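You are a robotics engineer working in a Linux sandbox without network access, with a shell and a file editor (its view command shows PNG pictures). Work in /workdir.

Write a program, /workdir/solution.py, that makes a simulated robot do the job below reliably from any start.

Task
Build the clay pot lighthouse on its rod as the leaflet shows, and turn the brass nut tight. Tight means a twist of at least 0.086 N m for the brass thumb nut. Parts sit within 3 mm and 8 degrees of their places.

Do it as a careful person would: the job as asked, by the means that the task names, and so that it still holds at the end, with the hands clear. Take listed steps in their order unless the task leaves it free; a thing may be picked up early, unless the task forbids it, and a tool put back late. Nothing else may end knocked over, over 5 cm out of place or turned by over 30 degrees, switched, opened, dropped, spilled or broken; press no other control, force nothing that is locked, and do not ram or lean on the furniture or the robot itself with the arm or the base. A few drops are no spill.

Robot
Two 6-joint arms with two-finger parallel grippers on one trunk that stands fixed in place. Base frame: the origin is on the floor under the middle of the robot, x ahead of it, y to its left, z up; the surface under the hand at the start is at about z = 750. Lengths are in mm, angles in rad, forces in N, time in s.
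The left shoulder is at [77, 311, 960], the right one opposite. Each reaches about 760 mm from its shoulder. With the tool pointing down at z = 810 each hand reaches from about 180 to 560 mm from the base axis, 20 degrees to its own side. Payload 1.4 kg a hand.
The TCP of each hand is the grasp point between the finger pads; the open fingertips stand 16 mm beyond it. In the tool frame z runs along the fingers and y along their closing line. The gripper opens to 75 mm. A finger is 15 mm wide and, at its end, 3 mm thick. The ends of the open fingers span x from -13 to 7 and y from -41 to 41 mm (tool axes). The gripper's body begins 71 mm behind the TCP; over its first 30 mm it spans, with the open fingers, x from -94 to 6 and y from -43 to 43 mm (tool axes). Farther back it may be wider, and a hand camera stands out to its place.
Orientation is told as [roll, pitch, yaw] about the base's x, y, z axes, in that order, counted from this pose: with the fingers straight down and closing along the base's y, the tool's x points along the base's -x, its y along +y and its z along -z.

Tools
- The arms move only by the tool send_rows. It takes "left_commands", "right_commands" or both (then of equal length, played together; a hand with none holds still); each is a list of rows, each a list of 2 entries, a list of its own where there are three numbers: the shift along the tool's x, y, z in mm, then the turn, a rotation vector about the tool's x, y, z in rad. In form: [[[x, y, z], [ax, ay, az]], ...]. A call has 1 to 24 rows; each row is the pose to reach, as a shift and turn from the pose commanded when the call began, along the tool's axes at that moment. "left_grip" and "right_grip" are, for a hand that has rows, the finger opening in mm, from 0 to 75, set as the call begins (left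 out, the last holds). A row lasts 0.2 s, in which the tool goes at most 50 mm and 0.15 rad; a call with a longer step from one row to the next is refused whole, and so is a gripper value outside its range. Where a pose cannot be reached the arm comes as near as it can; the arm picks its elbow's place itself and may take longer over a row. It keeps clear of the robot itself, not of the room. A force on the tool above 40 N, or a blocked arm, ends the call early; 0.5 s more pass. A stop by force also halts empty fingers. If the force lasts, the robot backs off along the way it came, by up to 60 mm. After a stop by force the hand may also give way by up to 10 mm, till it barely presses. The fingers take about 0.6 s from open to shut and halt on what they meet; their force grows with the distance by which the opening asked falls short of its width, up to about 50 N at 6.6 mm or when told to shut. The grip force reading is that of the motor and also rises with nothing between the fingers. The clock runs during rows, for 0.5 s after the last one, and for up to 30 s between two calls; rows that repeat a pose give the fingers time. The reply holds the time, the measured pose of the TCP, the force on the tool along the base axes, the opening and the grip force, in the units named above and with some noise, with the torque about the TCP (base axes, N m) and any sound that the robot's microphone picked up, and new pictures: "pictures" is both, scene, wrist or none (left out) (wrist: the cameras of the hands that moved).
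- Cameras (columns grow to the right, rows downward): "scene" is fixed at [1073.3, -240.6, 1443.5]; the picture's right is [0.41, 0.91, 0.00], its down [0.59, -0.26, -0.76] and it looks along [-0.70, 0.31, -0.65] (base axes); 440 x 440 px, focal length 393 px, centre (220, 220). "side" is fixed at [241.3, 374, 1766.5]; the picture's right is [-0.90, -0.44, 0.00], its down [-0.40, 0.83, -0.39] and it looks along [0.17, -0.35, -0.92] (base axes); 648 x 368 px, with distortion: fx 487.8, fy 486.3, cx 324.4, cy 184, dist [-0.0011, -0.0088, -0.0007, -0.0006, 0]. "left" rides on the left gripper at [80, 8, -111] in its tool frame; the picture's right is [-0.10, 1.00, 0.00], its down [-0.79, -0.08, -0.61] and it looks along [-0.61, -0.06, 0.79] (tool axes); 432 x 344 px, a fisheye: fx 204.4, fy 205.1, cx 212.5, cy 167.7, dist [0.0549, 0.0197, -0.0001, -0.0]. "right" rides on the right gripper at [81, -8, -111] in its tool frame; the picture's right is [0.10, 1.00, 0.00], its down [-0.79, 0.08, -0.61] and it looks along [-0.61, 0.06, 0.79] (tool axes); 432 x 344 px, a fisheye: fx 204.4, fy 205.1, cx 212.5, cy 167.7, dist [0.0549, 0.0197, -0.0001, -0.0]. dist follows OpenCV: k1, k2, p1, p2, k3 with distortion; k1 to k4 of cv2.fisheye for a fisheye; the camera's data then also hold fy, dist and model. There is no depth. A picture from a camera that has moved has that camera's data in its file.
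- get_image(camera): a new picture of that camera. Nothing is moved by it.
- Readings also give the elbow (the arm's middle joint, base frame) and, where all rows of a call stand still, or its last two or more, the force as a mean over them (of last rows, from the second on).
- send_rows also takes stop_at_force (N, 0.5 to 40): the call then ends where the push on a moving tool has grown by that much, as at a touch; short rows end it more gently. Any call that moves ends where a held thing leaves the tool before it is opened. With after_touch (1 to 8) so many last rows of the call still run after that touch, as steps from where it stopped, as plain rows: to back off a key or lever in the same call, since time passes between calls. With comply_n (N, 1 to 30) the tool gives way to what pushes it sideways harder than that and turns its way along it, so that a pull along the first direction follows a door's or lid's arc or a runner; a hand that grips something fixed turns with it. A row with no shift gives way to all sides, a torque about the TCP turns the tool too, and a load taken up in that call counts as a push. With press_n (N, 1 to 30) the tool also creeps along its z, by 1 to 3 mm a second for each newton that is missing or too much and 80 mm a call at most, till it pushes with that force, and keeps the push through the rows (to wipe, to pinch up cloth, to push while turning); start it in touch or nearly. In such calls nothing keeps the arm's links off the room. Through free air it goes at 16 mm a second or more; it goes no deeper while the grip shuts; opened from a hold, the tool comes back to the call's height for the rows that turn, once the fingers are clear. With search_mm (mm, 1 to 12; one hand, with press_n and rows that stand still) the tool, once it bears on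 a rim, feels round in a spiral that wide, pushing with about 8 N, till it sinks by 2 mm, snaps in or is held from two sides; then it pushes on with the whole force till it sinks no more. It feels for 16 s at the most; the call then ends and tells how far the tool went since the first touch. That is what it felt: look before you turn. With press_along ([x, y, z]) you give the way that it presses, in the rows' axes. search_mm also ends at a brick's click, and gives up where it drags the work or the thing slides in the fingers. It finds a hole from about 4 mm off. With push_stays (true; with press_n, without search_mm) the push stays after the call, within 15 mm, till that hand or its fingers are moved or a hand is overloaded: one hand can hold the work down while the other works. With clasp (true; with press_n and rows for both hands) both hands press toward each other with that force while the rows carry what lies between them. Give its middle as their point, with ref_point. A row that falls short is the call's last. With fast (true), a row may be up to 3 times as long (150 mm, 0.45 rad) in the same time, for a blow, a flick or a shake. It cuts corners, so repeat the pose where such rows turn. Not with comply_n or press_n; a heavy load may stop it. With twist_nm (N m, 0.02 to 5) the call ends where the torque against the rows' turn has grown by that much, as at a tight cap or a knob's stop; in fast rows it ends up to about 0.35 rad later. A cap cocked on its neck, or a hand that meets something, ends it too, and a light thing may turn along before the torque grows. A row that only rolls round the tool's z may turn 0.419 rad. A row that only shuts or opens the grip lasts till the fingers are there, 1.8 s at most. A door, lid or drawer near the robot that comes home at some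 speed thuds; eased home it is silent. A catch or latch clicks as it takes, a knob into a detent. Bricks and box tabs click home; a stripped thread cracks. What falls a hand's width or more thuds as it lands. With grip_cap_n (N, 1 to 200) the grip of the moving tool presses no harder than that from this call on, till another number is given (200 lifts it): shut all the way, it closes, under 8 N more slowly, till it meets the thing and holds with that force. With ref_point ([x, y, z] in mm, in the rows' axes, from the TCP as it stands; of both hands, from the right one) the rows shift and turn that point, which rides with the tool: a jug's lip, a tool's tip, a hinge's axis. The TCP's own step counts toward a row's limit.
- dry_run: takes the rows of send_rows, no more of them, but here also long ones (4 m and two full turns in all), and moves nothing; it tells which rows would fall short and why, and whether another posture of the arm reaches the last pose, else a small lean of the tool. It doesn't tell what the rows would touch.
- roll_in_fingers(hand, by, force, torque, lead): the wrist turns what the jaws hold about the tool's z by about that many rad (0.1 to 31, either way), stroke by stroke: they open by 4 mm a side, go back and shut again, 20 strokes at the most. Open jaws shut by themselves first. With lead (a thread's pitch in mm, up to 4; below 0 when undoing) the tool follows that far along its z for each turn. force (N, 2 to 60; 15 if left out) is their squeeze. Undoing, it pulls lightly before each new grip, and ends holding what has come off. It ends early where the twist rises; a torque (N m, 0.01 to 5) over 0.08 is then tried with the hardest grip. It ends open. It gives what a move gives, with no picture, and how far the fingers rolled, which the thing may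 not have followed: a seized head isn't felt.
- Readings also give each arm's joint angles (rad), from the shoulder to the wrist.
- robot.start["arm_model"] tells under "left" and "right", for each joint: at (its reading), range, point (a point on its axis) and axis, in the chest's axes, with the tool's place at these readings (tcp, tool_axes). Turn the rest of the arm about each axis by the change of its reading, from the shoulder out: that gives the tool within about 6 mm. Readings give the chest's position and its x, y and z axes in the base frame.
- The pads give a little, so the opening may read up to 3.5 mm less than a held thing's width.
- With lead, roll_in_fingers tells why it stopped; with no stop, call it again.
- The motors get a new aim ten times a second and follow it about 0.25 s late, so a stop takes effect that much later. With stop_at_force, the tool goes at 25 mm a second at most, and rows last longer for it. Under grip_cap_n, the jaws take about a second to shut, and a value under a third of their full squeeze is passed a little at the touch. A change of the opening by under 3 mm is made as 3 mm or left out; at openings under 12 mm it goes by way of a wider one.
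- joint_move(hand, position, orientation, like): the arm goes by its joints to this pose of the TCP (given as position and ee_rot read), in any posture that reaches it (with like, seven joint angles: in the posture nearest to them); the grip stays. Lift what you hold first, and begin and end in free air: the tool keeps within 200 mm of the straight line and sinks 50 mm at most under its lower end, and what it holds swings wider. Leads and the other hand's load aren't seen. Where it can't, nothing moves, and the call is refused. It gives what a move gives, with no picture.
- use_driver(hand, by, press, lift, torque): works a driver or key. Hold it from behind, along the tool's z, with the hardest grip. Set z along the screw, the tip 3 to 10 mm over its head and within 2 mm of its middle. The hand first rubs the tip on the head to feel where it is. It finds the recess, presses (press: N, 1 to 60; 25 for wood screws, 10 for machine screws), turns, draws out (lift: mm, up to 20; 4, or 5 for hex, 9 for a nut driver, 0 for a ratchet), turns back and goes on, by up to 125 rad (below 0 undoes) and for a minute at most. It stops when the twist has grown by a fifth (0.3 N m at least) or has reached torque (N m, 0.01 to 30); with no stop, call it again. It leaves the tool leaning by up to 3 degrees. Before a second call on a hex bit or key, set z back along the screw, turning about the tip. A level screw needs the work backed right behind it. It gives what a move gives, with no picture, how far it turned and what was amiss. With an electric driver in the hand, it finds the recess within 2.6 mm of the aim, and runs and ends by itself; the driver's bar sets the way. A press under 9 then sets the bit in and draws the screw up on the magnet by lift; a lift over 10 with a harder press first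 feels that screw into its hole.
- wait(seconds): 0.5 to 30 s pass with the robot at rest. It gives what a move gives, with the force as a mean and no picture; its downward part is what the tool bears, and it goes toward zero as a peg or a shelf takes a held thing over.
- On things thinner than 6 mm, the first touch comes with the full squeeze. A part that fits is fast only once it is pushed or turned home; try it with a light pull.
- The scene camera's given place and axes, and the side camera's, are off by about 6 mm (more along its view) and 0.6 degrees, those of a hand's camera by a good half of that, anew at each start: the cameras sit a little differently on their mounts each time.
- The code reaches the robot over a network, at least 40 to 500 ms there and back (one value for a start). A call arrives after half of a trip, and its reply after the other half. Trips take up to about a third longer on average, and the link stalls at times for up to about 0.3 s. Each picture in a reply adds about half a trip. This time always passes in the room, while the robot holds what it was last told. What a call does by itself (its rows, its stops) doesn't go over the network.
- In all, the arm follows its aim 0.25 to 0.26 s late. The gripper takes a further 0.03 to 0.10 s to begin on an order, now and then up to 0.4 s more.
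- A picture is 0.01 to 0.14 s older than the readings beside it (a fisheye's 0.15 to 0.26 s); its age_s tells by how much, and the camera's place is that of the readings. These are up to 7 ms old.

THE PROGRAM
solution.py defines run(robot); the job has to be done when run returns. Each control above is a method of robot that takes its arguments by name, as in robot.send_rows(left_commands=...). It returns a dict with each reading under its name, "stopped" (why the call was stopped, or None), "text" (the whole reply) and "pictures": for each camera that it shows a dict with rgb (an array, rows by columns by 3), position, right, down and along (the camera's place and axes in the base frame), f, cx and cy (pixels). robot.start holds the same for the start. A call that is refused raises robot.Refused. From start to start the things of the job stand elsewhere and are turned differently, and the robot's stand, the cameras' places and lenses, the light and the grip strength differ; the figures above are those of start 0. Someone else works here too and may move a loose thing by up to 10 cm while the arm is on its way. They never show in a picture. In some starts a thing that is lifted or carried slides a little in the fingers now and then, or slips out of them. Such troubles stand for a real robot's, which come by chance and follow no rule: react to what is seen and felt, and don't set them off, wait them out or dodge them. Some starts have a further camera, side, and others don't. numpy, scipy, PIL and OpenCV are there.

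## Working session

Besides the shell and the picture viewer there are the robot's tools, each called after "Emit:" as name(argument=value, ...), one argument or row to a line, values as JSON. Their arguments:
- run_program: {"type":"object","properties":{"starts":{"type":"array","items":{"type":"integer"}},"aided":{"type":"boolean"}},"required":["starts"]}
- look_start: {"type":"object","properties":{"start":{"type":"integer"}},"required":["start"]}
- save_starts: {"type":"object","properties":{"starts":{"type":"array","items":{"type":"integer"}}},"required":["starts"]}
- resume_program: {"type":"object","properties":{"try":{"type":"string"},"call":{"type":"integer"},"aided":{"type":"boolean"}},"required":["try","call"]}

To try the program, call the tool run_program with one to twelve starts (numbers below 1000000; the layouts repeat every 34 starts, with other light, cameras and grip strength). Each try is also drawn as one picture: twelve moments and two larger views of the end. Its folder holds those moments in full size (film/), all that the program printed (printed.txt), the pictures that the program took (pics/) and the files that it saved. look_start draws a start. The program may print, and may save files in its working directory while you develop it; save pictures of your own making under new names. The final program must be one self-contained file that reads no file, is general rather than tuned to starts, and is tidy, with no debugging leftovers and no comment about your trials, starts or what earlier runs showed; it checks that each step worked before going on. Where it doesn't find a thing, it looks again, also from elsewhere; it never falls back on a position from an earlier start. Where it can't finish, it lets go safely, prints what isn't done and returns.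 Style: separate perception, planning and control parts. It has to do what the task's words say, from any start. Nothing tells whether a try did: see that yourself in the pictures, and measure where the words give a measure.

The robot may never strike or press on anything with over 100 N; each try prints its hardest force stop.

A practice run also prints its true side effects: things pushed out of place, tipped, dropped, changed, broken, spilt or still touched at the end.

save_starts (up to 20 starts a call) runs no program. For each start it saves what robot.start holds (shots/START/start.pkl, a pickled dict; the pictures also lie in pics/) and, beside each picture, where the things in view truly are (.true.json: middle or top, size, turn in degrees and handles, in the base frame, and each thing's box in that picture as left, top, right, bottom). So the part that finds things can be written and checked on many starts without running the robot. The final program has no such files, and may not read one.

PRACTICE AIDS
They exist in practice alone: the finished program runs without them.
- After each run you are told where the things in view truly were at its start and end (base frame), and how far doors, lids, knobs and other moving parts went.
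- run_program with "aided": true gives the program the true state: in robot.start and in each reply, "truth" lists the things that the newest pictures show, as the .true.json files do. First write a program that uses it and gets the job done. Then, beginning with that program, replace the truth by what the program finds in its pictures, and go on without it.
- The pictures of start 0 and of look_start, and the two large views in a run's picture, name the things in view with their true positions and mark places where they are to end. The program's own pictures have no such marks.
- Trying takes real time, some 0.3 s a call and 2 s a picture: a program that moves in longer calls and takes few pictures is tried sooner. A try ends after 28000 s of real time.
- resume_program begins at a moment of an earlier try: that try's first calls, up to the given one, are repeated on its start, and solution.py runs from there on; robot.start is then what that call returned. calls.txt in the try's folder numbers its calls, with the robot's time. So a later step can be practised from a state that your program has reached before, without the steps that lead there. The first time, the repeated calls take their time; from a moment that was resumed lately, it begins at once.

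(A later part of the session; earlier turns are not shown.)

```bash
cd /workdir; cat src/6_plan.py
```

```text
# =============================================================================
# Planning
# =============================================================================

HOVER = 55.0           # the hand looks at a part from this far before it takes it
LIFT = 45.0
TRAVEL_MARGIN, NARROW_MARGIN = 24.0, 8.0
ARMS_APART = 45.0      # the robot stops an arm that comes nearer to the other
BODY_APART = 4.0       # or whose hand, as the motors read it, comes nearer to its own body
FLIP = turn(X, np.pi)
NUT_HOLD = shift(-3.5, 0, 15.6) @ attitude(0, 42 * DEG)
HOLD_DOWN = 14.0       # N on the nut as it is tightened, so that the tower does not spin along


class Space:
    """All that one arm has to keep clear of, with its fingers at one opening."""

    def __init__(self, world, hand, opening, ignore=(), other_joints=None, floor=None, fingers=True, tight=False):
        self.world, self.hand, self.floor = world, hand, floor
        balls = np.vstack(on_fingers(FINGER_BALLS, opening)) if fingers else np.zeros((0, 4))
        self.tips = np.flatnonzero(balls[:, 2] >= 0)
        board = world.pose("board")
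        self.to_board = inverse(board)
        self.things = [(box, inverse(board @ shift(x=20 * tight) @ pose)) for box, pose in SURROUNDINGS]
        self.things += [(PLATFORM, np.eye(4))] + [(ARM_FOOT, inverse(ARM_FEET[side])) for side in HANDS]
        self.rims = np.vstack([*on_fingers(FINGER_RIM, opening), PALM_RIM])
        for name in world.shape.keys() & SHAPES.keys() - set(ignore):
            shape, pose = SHAPES[name], world.pose(name)
            if world.parent[name] == hand:
                middle = place(inverse(world.pose(hand)) @ pose, shape.middle)[0]
                balls = np.vstack([balls, np.r_[middle, shape.extent]])
            else:
                self.things += [(shape, inverse(pose))] + [(ROD, inverse(pose))] * (name == BASE)
        self.balls, self.other = balls, None
        if other_joints is not None:
            frames = world.links(OTHER[hand], np.reshape(other_joints, (-1, 6)))
            centres, radii = arm_balls(frames)
            paw = place(frames[-1], np.array([(-8, 0, -5), (-20, 30, -38), (-20, -30, -38)], float))
            self.other = (np.concatenate([centres, paw], 1).reshape(-1, 3),
                          np.tile(np.r_[radii, 42, 32, 32], len(paw)) + ARMS_APART)

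    def gaps(self, joints):
        """The distance to each obstacle (last axis); the fingertips may come 9 mm nearer to the ground."""
        frames = self.world.links(self.hand, joints)
        centres, radii = arm_balls(frames)
        points = np.concatenate([place(frames[-1], self.balls[:, :3]), centres[..., 4:, :]], -2)
        radii = np.r_[self.balls[:, 3], radii[4:]]
        over_floor = points[..., 2] - (self.floor or TABLE_TOP)
        ground = np.minimum(over_floor, BOARD_SLAB.distance(place(self.to_board, points)))
        ground[..., self.tips] += 9
        gaps = [ground] + [shape.distance(place(to_thing, points)) for shape, to_thing in self.things]
        if self.other is not None:
            centres, others = self.other
            squares = np.sum(points ** 2, -1)[..., None] + np.sum(centres ** 2, 1) - 2 * points @ centres.T
            gaps.append(np.min(np.sqrt(np.abs(squares)) - others, -1))
        return np.stack([np.min(gap - radii, -1) for gap in gaps] + [self.gap_to_body(joints)], -1)

    def gap_to_body(self, joints):
        """How much nearer to its own body the robot would let the hand come."""
        tool = link_frames(SHOULDER[self.hand], joints)[-1]
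        camera = (tool @ CAMERA_CENTRE)[..., :3]
        to_camera = np.minimum(PLATFORM.distance(camera), ARM_FOOT.distance(camera - ARM_FEET[self.hand][:3, 3]))
        return np.minimum(PLATFORM.distance(place(tool, self.rims)).min(-1), to_camera - CAMERA_RADIUS) - BODY_APART

    def clearance(self, joints):
        return self.gaps(joints).min(-1)

    def cost(self, tools, wanted=14.0, least=3.0):
        """For sequences of tool poses (last axis but two): inf if unfit, else a cost for tight spots."""
        joints = self.world.solve(self.hand, tools)
        room = joint_room(joints).min(-1)
        cost = np.where(room > 0.04, np.square(np.maximum(0.3 - room, 0) / 0.12), np.inf)
        fit = np.isfinite(cost)
        if fit.any():
            gap = self.clearance(joints[fit]).min(-1)
            cost[fit] += np.where(gap > least, np.square(np.maximum(wanted - gap, 0) / 4), np.inf)
        return cost

    def _spare_joints(self, ends):
        """Joints for poses to go by: over and behind both ends of a way, and all over the arm's range."""
        side = SIDE[self.hand]
        near = itertools.product(ends, (0, 50, 120, 200), (0, 50, 110))
        far = itertools.product((340, 430, 510), (-40, 90, 220, 350, 480), (900, 1000, 1080), (-40, 10))
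        tools = [shift(z=up) @ end @ shift(z=-back) for end, up, back in near]
        tools += [shift(x, y * side, z) @ attitude(heading * side * DEG, 42 * DEG) for x, y, z, heading in far]
        joints = self.world.solve(self.hand, np.array(tools))
        return joints[joint_room(joints) > 0.06]

    def route(self, start, goal, margin):
        """Joint waypoints from start to goal: the shortest clear way over a set of spare poses."""
        ends = self.world.links(self.hand, np.array([start, goal]))[-1]
        at_ends = self.gaps(np.array([start, goal])) - 1

        def is_clear(joints):
            """Near an end, the way may pass about as close to a thing as that end does."""
            tools = self.world.links(self.hand, joints)[-1]
            from_ends = length(tools[..., None, :3, 3] - ends[:, :3, 3])[..., None]
            needed = np.min(at_ends + 0.2 * from_ends - 2 * (from_ends > 1), -2)
            return np.all(self.gaps(joints) >= np.minimum(needed, margin), -1)

        spare = self._spare_joints(ends)
        nodes = np.vstack([start, goal, spare[is_clear(spare)]])
        spans = length((nodes[:, None] - nodes) * (450, 400, 330, 200, 170, 110))
        graph, checked = spans + 40, set()
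        for _ in range(400):
            before = dijkstra(graph, indices=0, return_predecessors=True)[1]
            if before[1] < 0:
                break
            way = [1]
            while way[0] != 0:
                way.insert(0, before[way[0]])
            for a, b in set(zip(way, way[1:])) - checked:
                if not is_clear(np.linspace(nodes[a], nodes[b], int(spans[a, b] / 12) + 3)).all():
                    graph[a, b] = graph[b, a] = 0
                    break
                checked.add((a, b))
            else:
                return nodes[way]
        return None


@dataclass
class Grasp:
    part: Part
    hand: str
    pose: np.ndarray       # the part's; one with like ends may be taken as standing on its other end
    hold: np.ndarray       # the tool's pose in the part's frame
    width: float           # of the part between the fingers
    opening: float         # of the fingers on their way down
    cost: float
    set_down: np.ndarray = None    # where the part is to be left, if it is not built in at once

    @property
    def tool(self):
        return self.pose @ self.hold

    def on(self, pose):
        """The same grasp on the part at a newly seen pose."""
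        if self.part.reversible and pose[:3, 2] @ self.pose[:3, 2] < 0:
            pose = pose @ turned_over(self.part)
        return replace(self, pose=spun_like(pose, self.pose))


def turned_over(part):
    return shift(z=part.shape.height) @ FLIP


def open_width(width, tight=False):
    return min(width + (17 if tight else 28), FULL_OPENING)


def is_endwise(hold):
    """Whether the fingers close along the part's axis."""
    return abs(hold[2, 1]) > 0.7


def suits_rod(hold):
    """Whether a part that is held so has its hole free and the wide side of the fingers above it."""
    return not is_endwise(hold) and hold[2, 0] < 0.4


def squared_up(part, held):
    """The pose in the hand into which the closing fingers bring a part."""
    axis = held[:3, 2] * ((0, 1, 0) if is_endwise(inverse(held)) else (1, 0, 1))
    return pose_along(axis, place(held, part.shape.middle)[0] * (1, 0, 1)) @ shift(*-part.shape.middle)


def hover_over(tool):
    """The pose from which the hand comes down on a grasp."""
    pose = tool.copy()
    pose[..., :3, 3] += HOVER * unit((0, 0, 1.6) - tool[..., :3, 2])
    return pose


def backed_off(tool, distance=60.0):
    """The pose to which the open hand draws back from the rod."""
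    pose = tool.copy()
    pose[..., :3, 3] += (0, 0, 14) - distance * unit(tool[..., :3, 2] * (1, 1, 0))
    return pose


def rod_heights(part):
    """Heights of the part's foot over the board: clear over the rod, just before it enters, and home."""
    return ROD_TOP + 20 + part.shape.extent - part.shape.height / 2, ROD_TOP + 5 - part.bore, part.seat


class Planner:
    """Chooses grasps, ways and places to look from."""

    HEADINGS = np.arange(-180, 180, 7.5) * DEG

    def __init__(self, world):
        self.world = world
        self.failed = []      # grasps that have not worked; others are tried first

    def on_rod(self, height, spin, hold):
        """The tool's pose when the part that it holds is on the rod's axis."""
        return shift(*self.world.pose(BASE)[:2, 3], BOARD_TOP + height) @ turn(Z, spin) @ hold

    def hold_of(self, hand, part):
        """The tool's pose in the held part's frame, turned so that the hand heads along its x."""
        hold = inverse(self.world.pose(part.name)) @ self.world.pose(hand)
        return turn(Z, np.pi / 2 - np.arctan2(hold[1, 1], hold[0, 1])) @ hold

    def lowest_on_rod(self, hand, part, spin):
        """The least height of a held part's foot at which the hand clears the rod, and the tool's pose there."""
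        heights = part.seat + np.arange(1.5, 30, 2)
        tools = np.array([self.on_rod(height, spin, self.hold_of(hand, part)) for height in heights])
        space = Space(self.world, hand, part.width, ignore=[part.name], fingers=False)
        clear = np.isfinite(space.cost(tools[:, None], least=0.5))
        # The fingers stay over wider parts below, in which they might catch as they open.
        for below in self.world.parts_on(BASE):
            if below.shape.profile[-1, 0] > part.width / 2:
                clear &= place(tools, FINGER_CORNERS)[..., 2].min(-1) > BOARD_TOP + below.seat + below.shape.height + 7
        lowest = clear.argmax() if clear.any() else -1
        return heights[lowest], tools[lowest]

    def mount_poses(self, part, spin, hold, short=0.0):
        """The tool's poses over the rod, on its way down to so far short of the seat, and drawn back."""
        top, entry, seat = rod_heights(part)
        end = max(min(seat + short, entry - 17), seat)
        poses = [self.on_rod(height, spin, hold) for height in (top, entry, (entry + end) / 2, end)]
        return np.stack(poses + [backed_off(poses[-1])], -3)

    def mount_spin(self, hand, part, hold):
        """The best turn about the rod for a held part, how far short of its seat it is let go, and the cost."""
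        space = Space(self.world, hand, part.width, ignore=[part.name], fingers=False)
        for short in (0, 8, 16, 26):
            poses = self.mount_poses(part, self.HEADINGS, hold, short)
            cost = space.cost(poses, wanted=8, least=1.5) + short / 4
            if np.isfinite(cost.min()):
                break
        # The other hand's camera judges best what this one's cannot if the two look across each other.
        ahead = unit(poses[:, 0, :2, 2])
        from_other = unit(self.world.pose(BASE)[:2, 3] - SHOULDER[OTHER[hand]][:2, 3])
        cost += 3 * np.square(np.maximum(ahead @ from_other, 0))
        if part is NUT:       # it needs room for a first turn, and a level finger hides it from the other hand
            for steps in (3, 6, 9):
                cost += 3 * np.isinf(np.roll(cost, steps))
            cost += 25 * (hold[2, 2] > -0.4)
        return self.HEADINGS[cost.argmin()], short, cost.min()

    @staticmethod
    def _holds(part):
        """Widths at which a part can be held, each with holds and their costs; the spin about its axis is left open."""
        backs = (0, 4, 8, 11)

        def across(leans, grip):
            for lean, back in itertools.product(leans, backs):
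                cosine, sine = np.cos(lean * DEG), np.sin(lean * DEG)
                height = grip + max(16 - back, 0) * max(cosine, 0) + 6.5 * abs(sine)
                off = abs(lean - part.lean)
                cost = min((off / 9) ** 2, 4 + off / 15) + ((back - part.back) / 6) ** 2
                yield shift(z=height) @ attitude(0, lean * DEG) @ shift(z=-back), cost

        yield part.width, list(across(np.r_[-20:28:8, 28:76:4, 80:112:8], part.grip))
        odd_leans = np.r_[112:176:8] if part.reversible else np.r_[112:176:8, -160:-40:16]
        yield 2 * part.shape.radius - 1, list(across(odd_leans, part.reversible * (part.shape.height / 2 - 6)))
        if part.reversible:
            endwise = shift(*part.shape.middle) @ turn(X, np.pi / 2)
            yield part.shape.height, [(endwise @ shift(z=-back), 8 + (back / 6) ** 2) for back in backs]

    def _grasp_costs(self, hand, tools, space, tight):
        stages = np.stack([tools, hover_over(tools), shift(z=LIFT) @ tools], 1)
        wrist = np.nan_to_num(self.world.solve(hand, tools)[:, 4:])
        cost = space.cost(stages, least=4 if tight else 8) + 8 * tight
        eyes = (stages[:, 1] @ self.world.anchor[hand + " camera"])[:, :3, 3]
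        cost += 15 * (PLATFORM.distance(np.linspace(eyes, tools[:, :3, 3], 10)).min(0) < 8)      # it blocks the view
        for failed in self.failed:
            apart = length((tools - failed.tool)[:, :3].swapaxes(1, 2)) @ (0, 60, 120, 1)
            cost += 15 * np.exp(-np.square(apart / 50)) * (failed.hand == hand)
        return cost + np.square(tools[:, 2, 1] / 0.25) + 0.5 * np.sum(wrist ** 2, 1)

    def grasps(self, part, pose, tight=False):
        """For each hand and way to hold the part, the best grasp of it at this pose; cheapest first."""
        poses, found = [pose, pose @ turned_over(part)][:1 + part.reversible], []
        for (width, ways), hand, taken in itertools.product(self._holds(part), HANDS, poses):
            holds, own_cost = map(np.array, zip(*ways))
            spun, opening = turn(Z, self.HEADINGS) @ holds[:, None], open_width(width, tight)
            tools = taken @ spun
            from_above = (tools[..., 2, 2] < -0.3) & (np.abs(tools[..., 2, 1]) < 0.5)
            if from_above.any():
                space = Space(self.world, hand, opening, ignore=[part.name], tight=tight)
                cost = np.full(from_above.shape, np.inf)
                cost[from_above] = self._grasp_costs(hand, tools[from_above], space, tight)
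                found += [Grasp(part, hand, taken, spun[k, row.argmin()], width, opening, row.min() + own_cost[k])
                          for k, row in enumerate(cost) if np.isfinite(row.min())]
        if not tight and min((grasp.cost for grasp in found), default=np.inf) > 8:
            found += self.grasps(part, pose, tight=True)
        return sorted(found, key=lambda grasp: grasp.cost)

    def direct(self, part, pose):
        """The best grasp with which the part can go straight onto the rod."""
        best = None
        for grasp in self.grasps(part, pose):
            if best and grasp.cost > best.cost:
                break
            grasp.cost += self.mount_spin(grasp.hand, part, grasp.hold)[2] if suits_rod(grasp.hold) else np.inf
            if grasp.cost < (best.cost if best else np.inf):
                best = grasp
        return best

    def free_spots(self, part):
        """Clear places on the board, those that are handy for both arms first."""
        world = self.world
        local = [(x, y, 0) for x in np.arange(-120, 121, 30) for y in np.arange(-300, 301, 30)]
        spots = place(world.pose("board"), np.array(local, float))
        gaps = np.full(len(spots), 110.0)
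        for name in world.shape.keys() & SHAPES.keys() - {part.name}:
            if world.parent[name] is None:
                gaps = np.minimum(gaps, SHAPES[name].distance(place(inverse(world.pose(name)), spots)))
        reach = np.max([length(spots[:, :2] - SHOULDER[hand][:2, 3]) for hand in HANDS], 0)
        order = np.argsort(np.maximum(reach, 480) + 3 * np.maximum(370 - spots[:, 0], 0) - 1.5 * gaps)
        return [spots[k] for k in order if gaps[k] > part.shape.extent + 30]

    def set_downs(self, grasp, spot):
        """Poses in which a held part can be left at a spot, each with its cost; upright ones first."""
        shape = grasp.part.shape
        space = Space(self.world, grasp.hand, grasp.opening, ignore=[grasp.part.name])
        for lean in [lean for lean in shape.resting_leans() if lean < 2.1]:
            for heading in (np.arange(-180, 180, 30) * DEG if lean > 0 else [0]):
                poses = (shift(*spot[:2], BOARD_TOP + shape.depth(lean)) @ turn(Z, heading) @ turn(Y, lean)
                         @ turn(Z, self.HEADINGS) @ shift(*-shape.middle))
                tools = poses @ grasp.hold
                cost = space.cost(np.stack([tools, hover_over(tools), shift(z=LIFT) @ tools], 1), least=7)
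                cost += np.square(tools[:, 2, 1] / 0.25)
                if np.isfinite(cost.min()):
                    yield poses[cost.argmin()], cost.min()

    def landing(self, part, pose, hand):
        """The poses of the tool and of its part that leave the part as planned, however it sits in the fingers."""
        held = self.world.pose(part.name)
        pose = spun_like(pose, held)
        return pose @ inverse(held) @ self.world.pose(hand), pose

    def put_aside(self, grasp):
        """The grasp with a free place at which to leave its part; None if there is none."""
        for spot in self.free_spots(grasp.part)[::2]:
            for pose, _ in self.set_downs(grasp, spot):
                return replace(grasp, set_down=pose)
        return None

    def fetch(self, part):
        """A grasp that builds the part in, or else one that moves it to where that can be done."""
        pose = self.world.pose(part.name)
        best = self.direct(part, pose)
        if best and best.cost < 14:
            return best
        grasps = self.grasps(part, pose)
        grasps = [grasp for grasp in grasps if not best or grasp.cost + 10 < best.cost]
        firsts = [grasp for hand in HANDS for grasp in [grasp for grasp in grasps if grasp.hand == hand][:2]]
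        for spot, first in itertools.product(self.free_spots(part)[:24:3], firsts):
            for put, cost in sorted(self.set_downs(first, spot), key=lambda entry: entry[1])[:4]:
                second = self.direct(part, put)
                if second and first.cost + cost + second.cost + 6 < (best.cost if best else np.inf):
                    best = replace(first, cost=first.cost + cost + second.cost + 6, set_down=put)
                    if cost + second.cost < 11:
                        return best
        return best or next(filter(None, map(self.put_aside, firsts)), None)

    def make_way(self, part):
        """A grasp that takes a close neighbour of the part away."""
        world = self.world
        gaps = {other: length(world.middle(other) - world.middle(part)) - other.shape.extent - part.shape.extent
                for other in world.parts_on(None) if other is not part}
        for other in sorted(gaps, key=gaps.get):
            if gaps[other] < 90:
                for grasp in filter(None, map(self.put_aside, self.grasps(other, world.pose(other.name))[:3])):
                    return grasp
        return None

    def survey_targets(self, reach):
        """Places all over the board, for each hand the nearest ones from one side to the other."""
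        local = [(x * reach, y * reach, 0) for y in (-250, 0, 250) for x in (-95, 105)]
        places, targets = place(self.world.pose("board"), np.array(local, float)), {}
        for hand in HANDS:
            nearest = places[np.argsort(length(places - SHOULDER[hand][:3, 3]))[:5]]
            bearings = np.arctan2(nearest[:, 1] - SHOULDER[hand][1, 3], nearest[:, 0])
            targets[hand] = nearest[np.argsort(SIDE[hand] * bearings)]
        return targets

    def viewpoints(self, hand, target, aside, distances, heights):
        """Tool poses whose camera sees the target about so far aside of the way that the fingers point."""
        heading, distance, height = np.array(list(itertools.product(self.HEADINGS[::2], distances, heights))).T
        sight = np.arctan2(distance, height)
        lean = np.clip(sight - aside, 16 * DEG, 56 * DEG)
        tools = attitude(heading, lean)
        eyes = target + np.c_[-distance * np.cos(heading), -distance * np.sin(heading), height]
        tools[:, :3, 3] = eyes - tools[:, :3, :3] @ self.world.anchor[hand + " camera"][:3, 3]
        return tools, np.hypot(distance, height) + 400 * np.abs(sight - aside - lean)

    def look_at(self, hand, target, floor, roll=0.0):
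        """Poses from which to look down at a place, the nearest first."""
        tools, distance = self.viewpoints(hand, target, 14 * DEG, np.arange(60, 620, 40), np.arange(140, 440, 35))
        tools = tools @ turn(Z, roll)
        space = Space(self.world, hand, FULL_OPENING, floor=floor)
        cost = space.cost(tools[:, None], wanted=40, least=30) + distance / 25
        return tools[np.argsort(cost)[:np.isfinite(cost).sum()]]

    def observe_from(self, hand, busy):
        """Poses from which to watch the rod's tip while the other hand works at the busy poses."""
        world, tip = self.world, place(self.world.pose(BASE), np.array([0, 0, ROD_TOP]))[0]
        tools, distance = self.viewpoints(hand, tip, 32 * DEG, np.arange(230, 560, 40), (40, 90, 140))
        space = Space(world, hand, FULL_OPENING, other_joints=world.solve(OTHER[hand], busy))
        across = np.abs(unit(tools[:, :2, 2]) @ unit(busy[0, :2, 1]))
        cost = space.cost(tools[:, None], wanted=32, least=16) + distance / np.maximum(across, 0.2) ** 2 / 60
        return tools[np.argsort(cost)[:np.isfinite(cost).sum()]]

    def rest_poses(self, hand, busy=None):
        """Poses on the arm's own side, out of the other hand's way."""
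        tools = np.array([shift(x, y * SIDE[hand], 1060) @ attitude(heading * SIDE[hand] * DEG, 30 * DEG)
                          for x, y, heading in ((360, 380, -10), (330, 470, 10), (250, 560, 40))])
        others = None if busy is None else self.world.solve(OTHER[hand], busy)
        cost = Space(self.world, hand, FULL_OPENING, other_joints=others).cost(tools[:, None], wanted=40)
        return tools[np.argsort(cost, kind="stable")[:np.isfinite(cost).sum()]]

    def _nut_sweep(self, hand, spare):
        """The widest span of turns about the rod, from its left end to its right, with so many mm of reach to spare."""
        space = Space(self.world, hand, NUT.width, ignore=[NUT.name], fingers=False)
        tools = np.stack([self.on_rod(height, self.HEADINGS, NUT_HOLD) for height in (NUT.seat - 4, ROD_TOP + 16)], 1)
        away = spare * unit((self.world.pose(BASE) - SHOULDER[hand])[:2, 3])
        far = self.world.solve(hand, shift(*away) @ tools)
        near = self.world.solve(hand, shift(*-away / 2) @ tools[:, 0])
        pressing = np.array([pressing_aim(joints, HOLD_DOWN) for joints in np.nan_to_num(near)])
        fit = np.all((joint_room(far) > 0.04) & (np.abs(np.nan_to_num(far[..., 4])) < 1.15), 1)
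        fit &= (space.cost(tools, least=12) < 3) & (space.gap_to_body(pressing) > 2)
        runs = [list(group) for good, group in itertools.groupby(range(len(fit)), lambda k: fit[k]) if good]
        if not runs:
            return 0.0, 0.0
        widest = self.HEADINGS[max(runs, key=len)]
        middle, half = widest.mean(), min(np.ptp(widest) / 2, 65 * DEG)
        return middle + half, middle - half

    def nut_station(self):
        """The hand that turns the nut best, and the ends of a stroke that stays in reach if the tower wanders."""
        def worth(station):
            hand, left, right = station
            return left - right - 1e-3 * length((self.world.pose(BASE) - SHOULDER[hand])[:2, 3])

        for spare in (20, 8, 0):
            hand, left, right = max([(hand, *self._nut_sweep(hand, spare)) for hand in HANDS], key=worth)
            if left - right > 50 * DEG:
                break
        return hand, left, right
```

```bash
cd /workdir; cat dev/replay.py; cat dev/tail.py; cat dev/mk.sh dev/final.sh; ls runs | tail -30; cat src/1_geometry.py
```

```text
"""python3 dev/replay.py <rundir> <last call>: run the current sources on the logged replies"""
exec(open('/workdir/dev/lib.py').read())
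d,last=sys.argv[1],int(sys.argv[2]); L=load_log(d)
class Done(BaseException): pass
class Fake:
    class Refused(Exception): pass
    start=L[0][2]; k=0; moved=L[0][2]
    def send_rows(s,**a):
        hand=[k for k in a if k.endswith('_commands')][0]
        n=s.k+1
        if L[n][0]=='send_rows' and hand in L[n][1]: s.k=n; s.moved=L[n][2]
        if s.k>=last: raise Done
        return s.moved
    def get_image(s,camera):
        for n in range(s.k+1,s.k+8):
            if L[n][0]=='get_image' and L[n][1]['camera']==camera:
                if any(L[m][0]=='send_rows' for m in range(s.k+1,n)): print('  (skipped moves %d..%d)'%(s.k+1,n))
                s.k=n
                if s.k>=last: raise Done
                return L[n][2]
        print('  (no picture of',camera,'at',s.k,')'); raise Done
robot=Fake()
def LOG(*a): print(robot.k,*a)
b=Builder(robot)
try: b.build()
except Done: pass
w=b.world; per=b.scout.eyes
if len(sys.argv)>3: exec(open(sys.argv[3]).read())


_run = run
NO_SIDE = lambda start: int(abs(start['left_position'][0]) * 10) % 2 == 0
def run(robot):
    import pickle, time, traceback, sys, copy
    global LOG
    if NO_SIDE(robot.start): robot.start['pictures'].pop('side', None); print('side camera left out')
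    log = [('start', {}, robot.start)]; out = open('trace.txt', 'w'); t0 = time.time(); state = {'t': 0}; snaps = []
    class Spy:
        Refused = robot.Refused; start = robot.start
        def __getattr__(s, name):
            def call(**k):
                r = getattr(robot, name)(**k); log.append((name, k, r)); state['t'] = r.get('time', state['t'])
                for p in r.get('pictures', {}).values(): p['call'] = len(log) - 1
                return r
            return call
    def LOG(*a): print('%d/%.0f' % (len(log) - 1, state['t']), *a, file=out, flush=True)
    track = Perception.track
    def spy_track(self, view, *a, **k):
        track(self, view, *a, **k); seen = view.seen; w = self.world
        snaps.append((view.picture.get('call'), set(seen), copy.deepcopy(dict(slots=w.slots, state=w.state, anchor=w.anchor, parent=w.parent, reading=w.reading, opening=w.opening, names=list(w.shape), tones=self.board_colours))))
    Perception.track = spy_track
    np.set_printoptions(suppress=True, linewidth=200)
    try: _run(Spy())
    except Exception: LOG(traceback.format_exc()); print('CRASH', traceback.format_exc()[-400:])
    finally:
        LOG('real', round(time.time() - t0), 'cpu', round(time.process_time()))
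        for _, _, r in log[1:]:
            for p in r.get('pictures', {}).values(): p['rgb'] = cv2.imencode('.png', p['rgb'])[1]
        pickle.dump(log, open('log.pkl', 'wb')); pickle.dump(snaps, open('snaps.pkl', 'wb'))
#!/bin/sh
cd /workdir; (echo "import os; os.environ['OMP_NUM_THREADS']=os.environ['OPENBLAS_NUM_THREADS']='1'"; cat src/*.py "$@" dev/tail.py) > solution.py; python3 -m py_compile solution.py
#!/bin/sh
cd /workdir; cat src/*.py | grep -v '^ *LOG(\|^LOG = ' > solution.py; python3 -m py_compile solution.py
awk 'length>120 {print NR": "$0}' solution.py; grep -n "LOG\|DEBUG" solution.py; wc -l solution.py
043_start288
043_start301
044_start267
044_start301
045_start243
045_start301
046_start238
046_start239
046_start240
046_start241
046_start242
046_start246
046_start247
046_start249
046_start250
046_start251
046_start252
046_start253
047_start255
047_start256
047_start257
047_start258
047_start259
047_start260
047_start261
047_start262
047_start265
047_start266
047_start268
047_start270
"""Build the clay pot lighthouse on its rod and turn the brass nut tight.

The arms read their pose only roughly, so every picture feeds one filter that
holds the places of the parts together with the errors of arms and cameras.
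The file has four parts: models, perception, planning and control.
Lengths are in mm, angles in rad, and poses are 4 x 4 matrices.
"""
import itertools
from collections import Counter
from contextlib import suppress
from dataclasses import dataclass, replace

import cv2
import numpy as np
from scipy.sparse.csgraph import dijkstra
from scipy.spatial.transform import Rotation

# =============================================================================
# Models: poses, the robot and the things of the job
# =============================================================================

DEG = np.pi / 180
X, Y, Z = range(3)
UP = np.array([0.0, 0.0, 1.0])
HANDS = ("left", "right")
OTHER = {"left": "right", "right": "left"}
SIDE = {"left": 1, "right": -1}


def shift(x=0.0, y=0.0, z=0.0):
    pose = np.eye(4)
    pose[:3, 3] = x, y, z
    return pose


def turn(axis, angle):
    """A turn about one axis; an array of angles gives an array of poses."""
    pose = np.zeros(np.shape(angle) + (4, 4))
    i, j = (axis + 1) % 3, (axis + 2) % 3
    pose[..., i, i] = pose[..., j, j] = np.cos(angle)
    pose[..., j, i] = np.sin(angle)
    pose[..., i, j] = -pose[..., j, i]
    pose[..., axis, axis] = pose[..., 3, 3] = 1
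    return pose


def inverse(pose):
    return np.linalg.inv(pose)


def from_vector(vector):
    """The pose of a shift (first three) and a rotation vector (last three)."""
    pose = shift(*vector[:3])
    pose[:3, :3] = cv2.Rodrigues(np.array(vector[3:], float))[0]
    return pose


def to_vector(pose):
    return np.r_[pose[:3, 3], Rotation.from_matrix(pose[:3, :3]).as_rotvec()]


def nudged(pose, vector):
    """The pose shifted, and turned about its own origin, along the base axes."""
    new = from_vector(vector)
    new[:3, :3] = new[:3, :3] @ pose[:3, :3]
    new[:3, 3] += pose[:3, 3]
    return new


def difference(pose, reference):
    """The vector that nudges the reference into the pose."""
    spin = Rotation.from_matrix(pose[:3, :3] @ reference[:3, :3].T).as_rotvec()
    return np.r_[pose[:3, 3] - reference[:3, 3], spin]


def travel(nudge):
    """The size of a nudge in mm, with its turn taken at a hand's length."""
    return length(nudge[:3]) + 200 * length(nudge[3:])


def place(pose, points):
    """Points given in the pose's frame, told in its parent's frame."""
    return points @ np.swapaxes(pose[..., :3, :3], -1, -2) + pose[..., None, :3, 3]


def length(vectors):
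    return np.sqrt(np.sum(np.square(vectors), axis=-1))


def unit(vectors):
    return vectors / (length(vectors)[..., None] + 1e-12)


def carried(source, target):
    """The matrix that tells a nudge of one pose as the nudge of another fixed to it."""
    x, y, z = target[:3, 3] - source[:3, 3]
    matrix = np.eye(6)
    matrix[:3, 3:] = (0, z, -y), (-z, 0, x), (y, -x, 0)
    return matrix


def pose_along(axis, origin):
    """A pose at the origin whose z lies along the axis."""
    heading, lean = np.arctan2(axis[1], axis[0]), np.arctan2(np.hypot(axis[0], axis[1]), axis[2])
    return shift(*origin) @ turn(Z, heading) @ turn(Y, lean) @ turn(Z, -heading)


def spun_like(pose, model):
    """The pose turned about its own z till its x points as nearly as it can like the model's."""
    x, y, _ = pose[:3, :3].T @ model[:3, 0]
    return pose @ turn(Z, np.arctan2(y, x))


# --- The arms -----------------------------------------------------------------

TOOL_DOWN = np.diag([-1.0, 1, -1, 1])
JOINT_AXES = (Z, Y, Y, Y, Z, X)
LINKS = [shift(*v) for v in ((0, 0, 0), (20, 0, 0), (0, 0, 264), (245, 0, 60), (74, 0, 0), (0, 0, 0))]
FLANGE = shift(166.3, 0, -44) @ turn(Y, np.pi / 2)
SHOULDER = {hand: shift(60, 300 * SIDE[hand], 960) for hand in HANDS}
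JOINT_LOW = np.array([-2.2, -1.536, -1.22, -1.536, -1.536, -2.059])
JOINT_HIGH = np.array([2.2, 2.059, 1.483, 1.536, 1.536, 2.059])
STIFFNESS = np.array([80, 80, 80, 11, 11, 11.0])                  # N m per rad
FRICTION_LAG = np.array([0.1, 0.4, 0.25, 0.4, 0.25, 0.15]) * DEG  # a joint trails its aim by this
LINK_MASSES = ((1, (0, 0, 132), 1.2), (1, (0, 0, 264), 0.3), (2, (122, 0, 30), 0.6),
               (2, (245, 0, 60), 0.4), (3, (74, 0, 0), 0.4), (5, (60, 0, 0), 0.7))
FULL_OPENING = 75.0


def attitude(heading, lean):
    """Fingers that lean from straight down toward the heading and close level."""
    return turn(Z, heading) @ turn(Y, -np.asarray(lean)) @ TOOL_DOWN


def link_frames(shoulder, joints):
    """The frames of the six links and, last, of the tool."""
    frames, frame = [], shoulder
    for k, (link, axis) in enumerate(zip(LINKS, JOINT_AXES)):
        frame = frame @ link @ turn(axis, joints[..., k])
        frames.append(frame)
    return frames + [frame @ FLANGE]


def joints_for(shoulder, tool):
    """The joint angles for tool poses; NaN where the arm is too short."""
    flange = inverse(shoulder) @ tool @ inverse(FLANGE)
    wrist = flange[..., :3, 3]
    heading = np.arctan2(wrist[..., 1], wrist[..., 0])
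    m = turn(Z, -heading) @ flange
    pitch = np.arctan2(-m[..., 2, 0], m[..., 0, 0])
    yaw = np.arcsin(np.clip(m[..., 1, 0], -1, 1))
    roll = np.arctan2(-m[..., 1, 2], m[..., 1, 1])
    out = np.hypot(wrist[..., 0], wrist[..., 1]) - LINKS[1][0, 3] - LINKS[4][0, 3] * np.cos(pitch)
    up = wrist[..., 2] + LINKS[4][0, 3] * np.sin(pitch)
    upper, fore = LINKS[2][2, 3], length(LINKS[3][:3, 3])
    cosine = (out ** 2 + up ** 2 - upper ** 2 - fore ** 2) / (2 * upper * fore)
    bend = np.arccos(np.where(np.abs(cosine) < 1.005, np.clip(cosine, -1, 1), np.nan))
    lean = np.arctan2(out, up) - np.arctan2(fore * np.sin(bend), upper + fore * np.cos(bend))
    elbow = bend - np.arctan2(LINKS[3][0, 3], LINKS[3][2, 3])
    return np.stack([heading, lean, elbow, pitch - lean - elbow, yaw, roll], -1)


def joint_room(joints):
    """How far the joints are from their nearest limit; negative if out of reach."""
    return np.nan_to_num(np.minimum(joints - JOINT_LOW, JOINT_HIGH - joints).min(-1), nan=-1.0)


def jacobian(frames):
    """The tool's shift and turn for a turn of each joint."""
    axes = np.array([frame[:3, axis] for frame, axis in zip(frames, JOINT_AXES)])
    levers = frames[-1][:3, 3] - np.array([frame[:3, 3] for frame in frames[:6]])
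    return np.c_[np.cross(axes, levers), axes].T


def pressing_aim(joints, force):
    """The aim at which the soft joints stay at these angles while the tool presses straight down."""
    return joints - force * jacobian(link_frames(np.eye(4), joints))[2] / 1000 / STIFFNESS


def gravity_torques(frames):
    """The torque of the arm's own weight on each joint, in N m."""
    torques = np.zeros(frames[0].shape[:-2] + (6,))
    for link, point, mass in LINK_MASSES:
        centre = frames[link] @ np.r_[point, 1]
        for k in range(1, link + 1):
            lever, axis = centre - frames[k][..., 3], frames[k][..., JOINT_AXES[k]]
            torques[..., k] += 9.8e-3 * mass * (lever[..., 0] * axis[..., 1] - lever[..., 1] * axis[..., 0])
    return torques


def read_pose(reply, hand):
    roll, pitch, yaw = reply[hand + "_ee_rot"]
    return shift(*reply[hand + "_position"]) @ turn(Z, yaw) @ turn(Y, pitch) @ turn(X, roll) @ TOOL_DOWN


def picture_pose(picture):
    pose = shift(*picture["position"])
    u, _, v = np.linalg.svd(np.c_[picture["right"], picture["down"], picture["along"]])
    pose[:3, :3] = u @ v
    return pose
```

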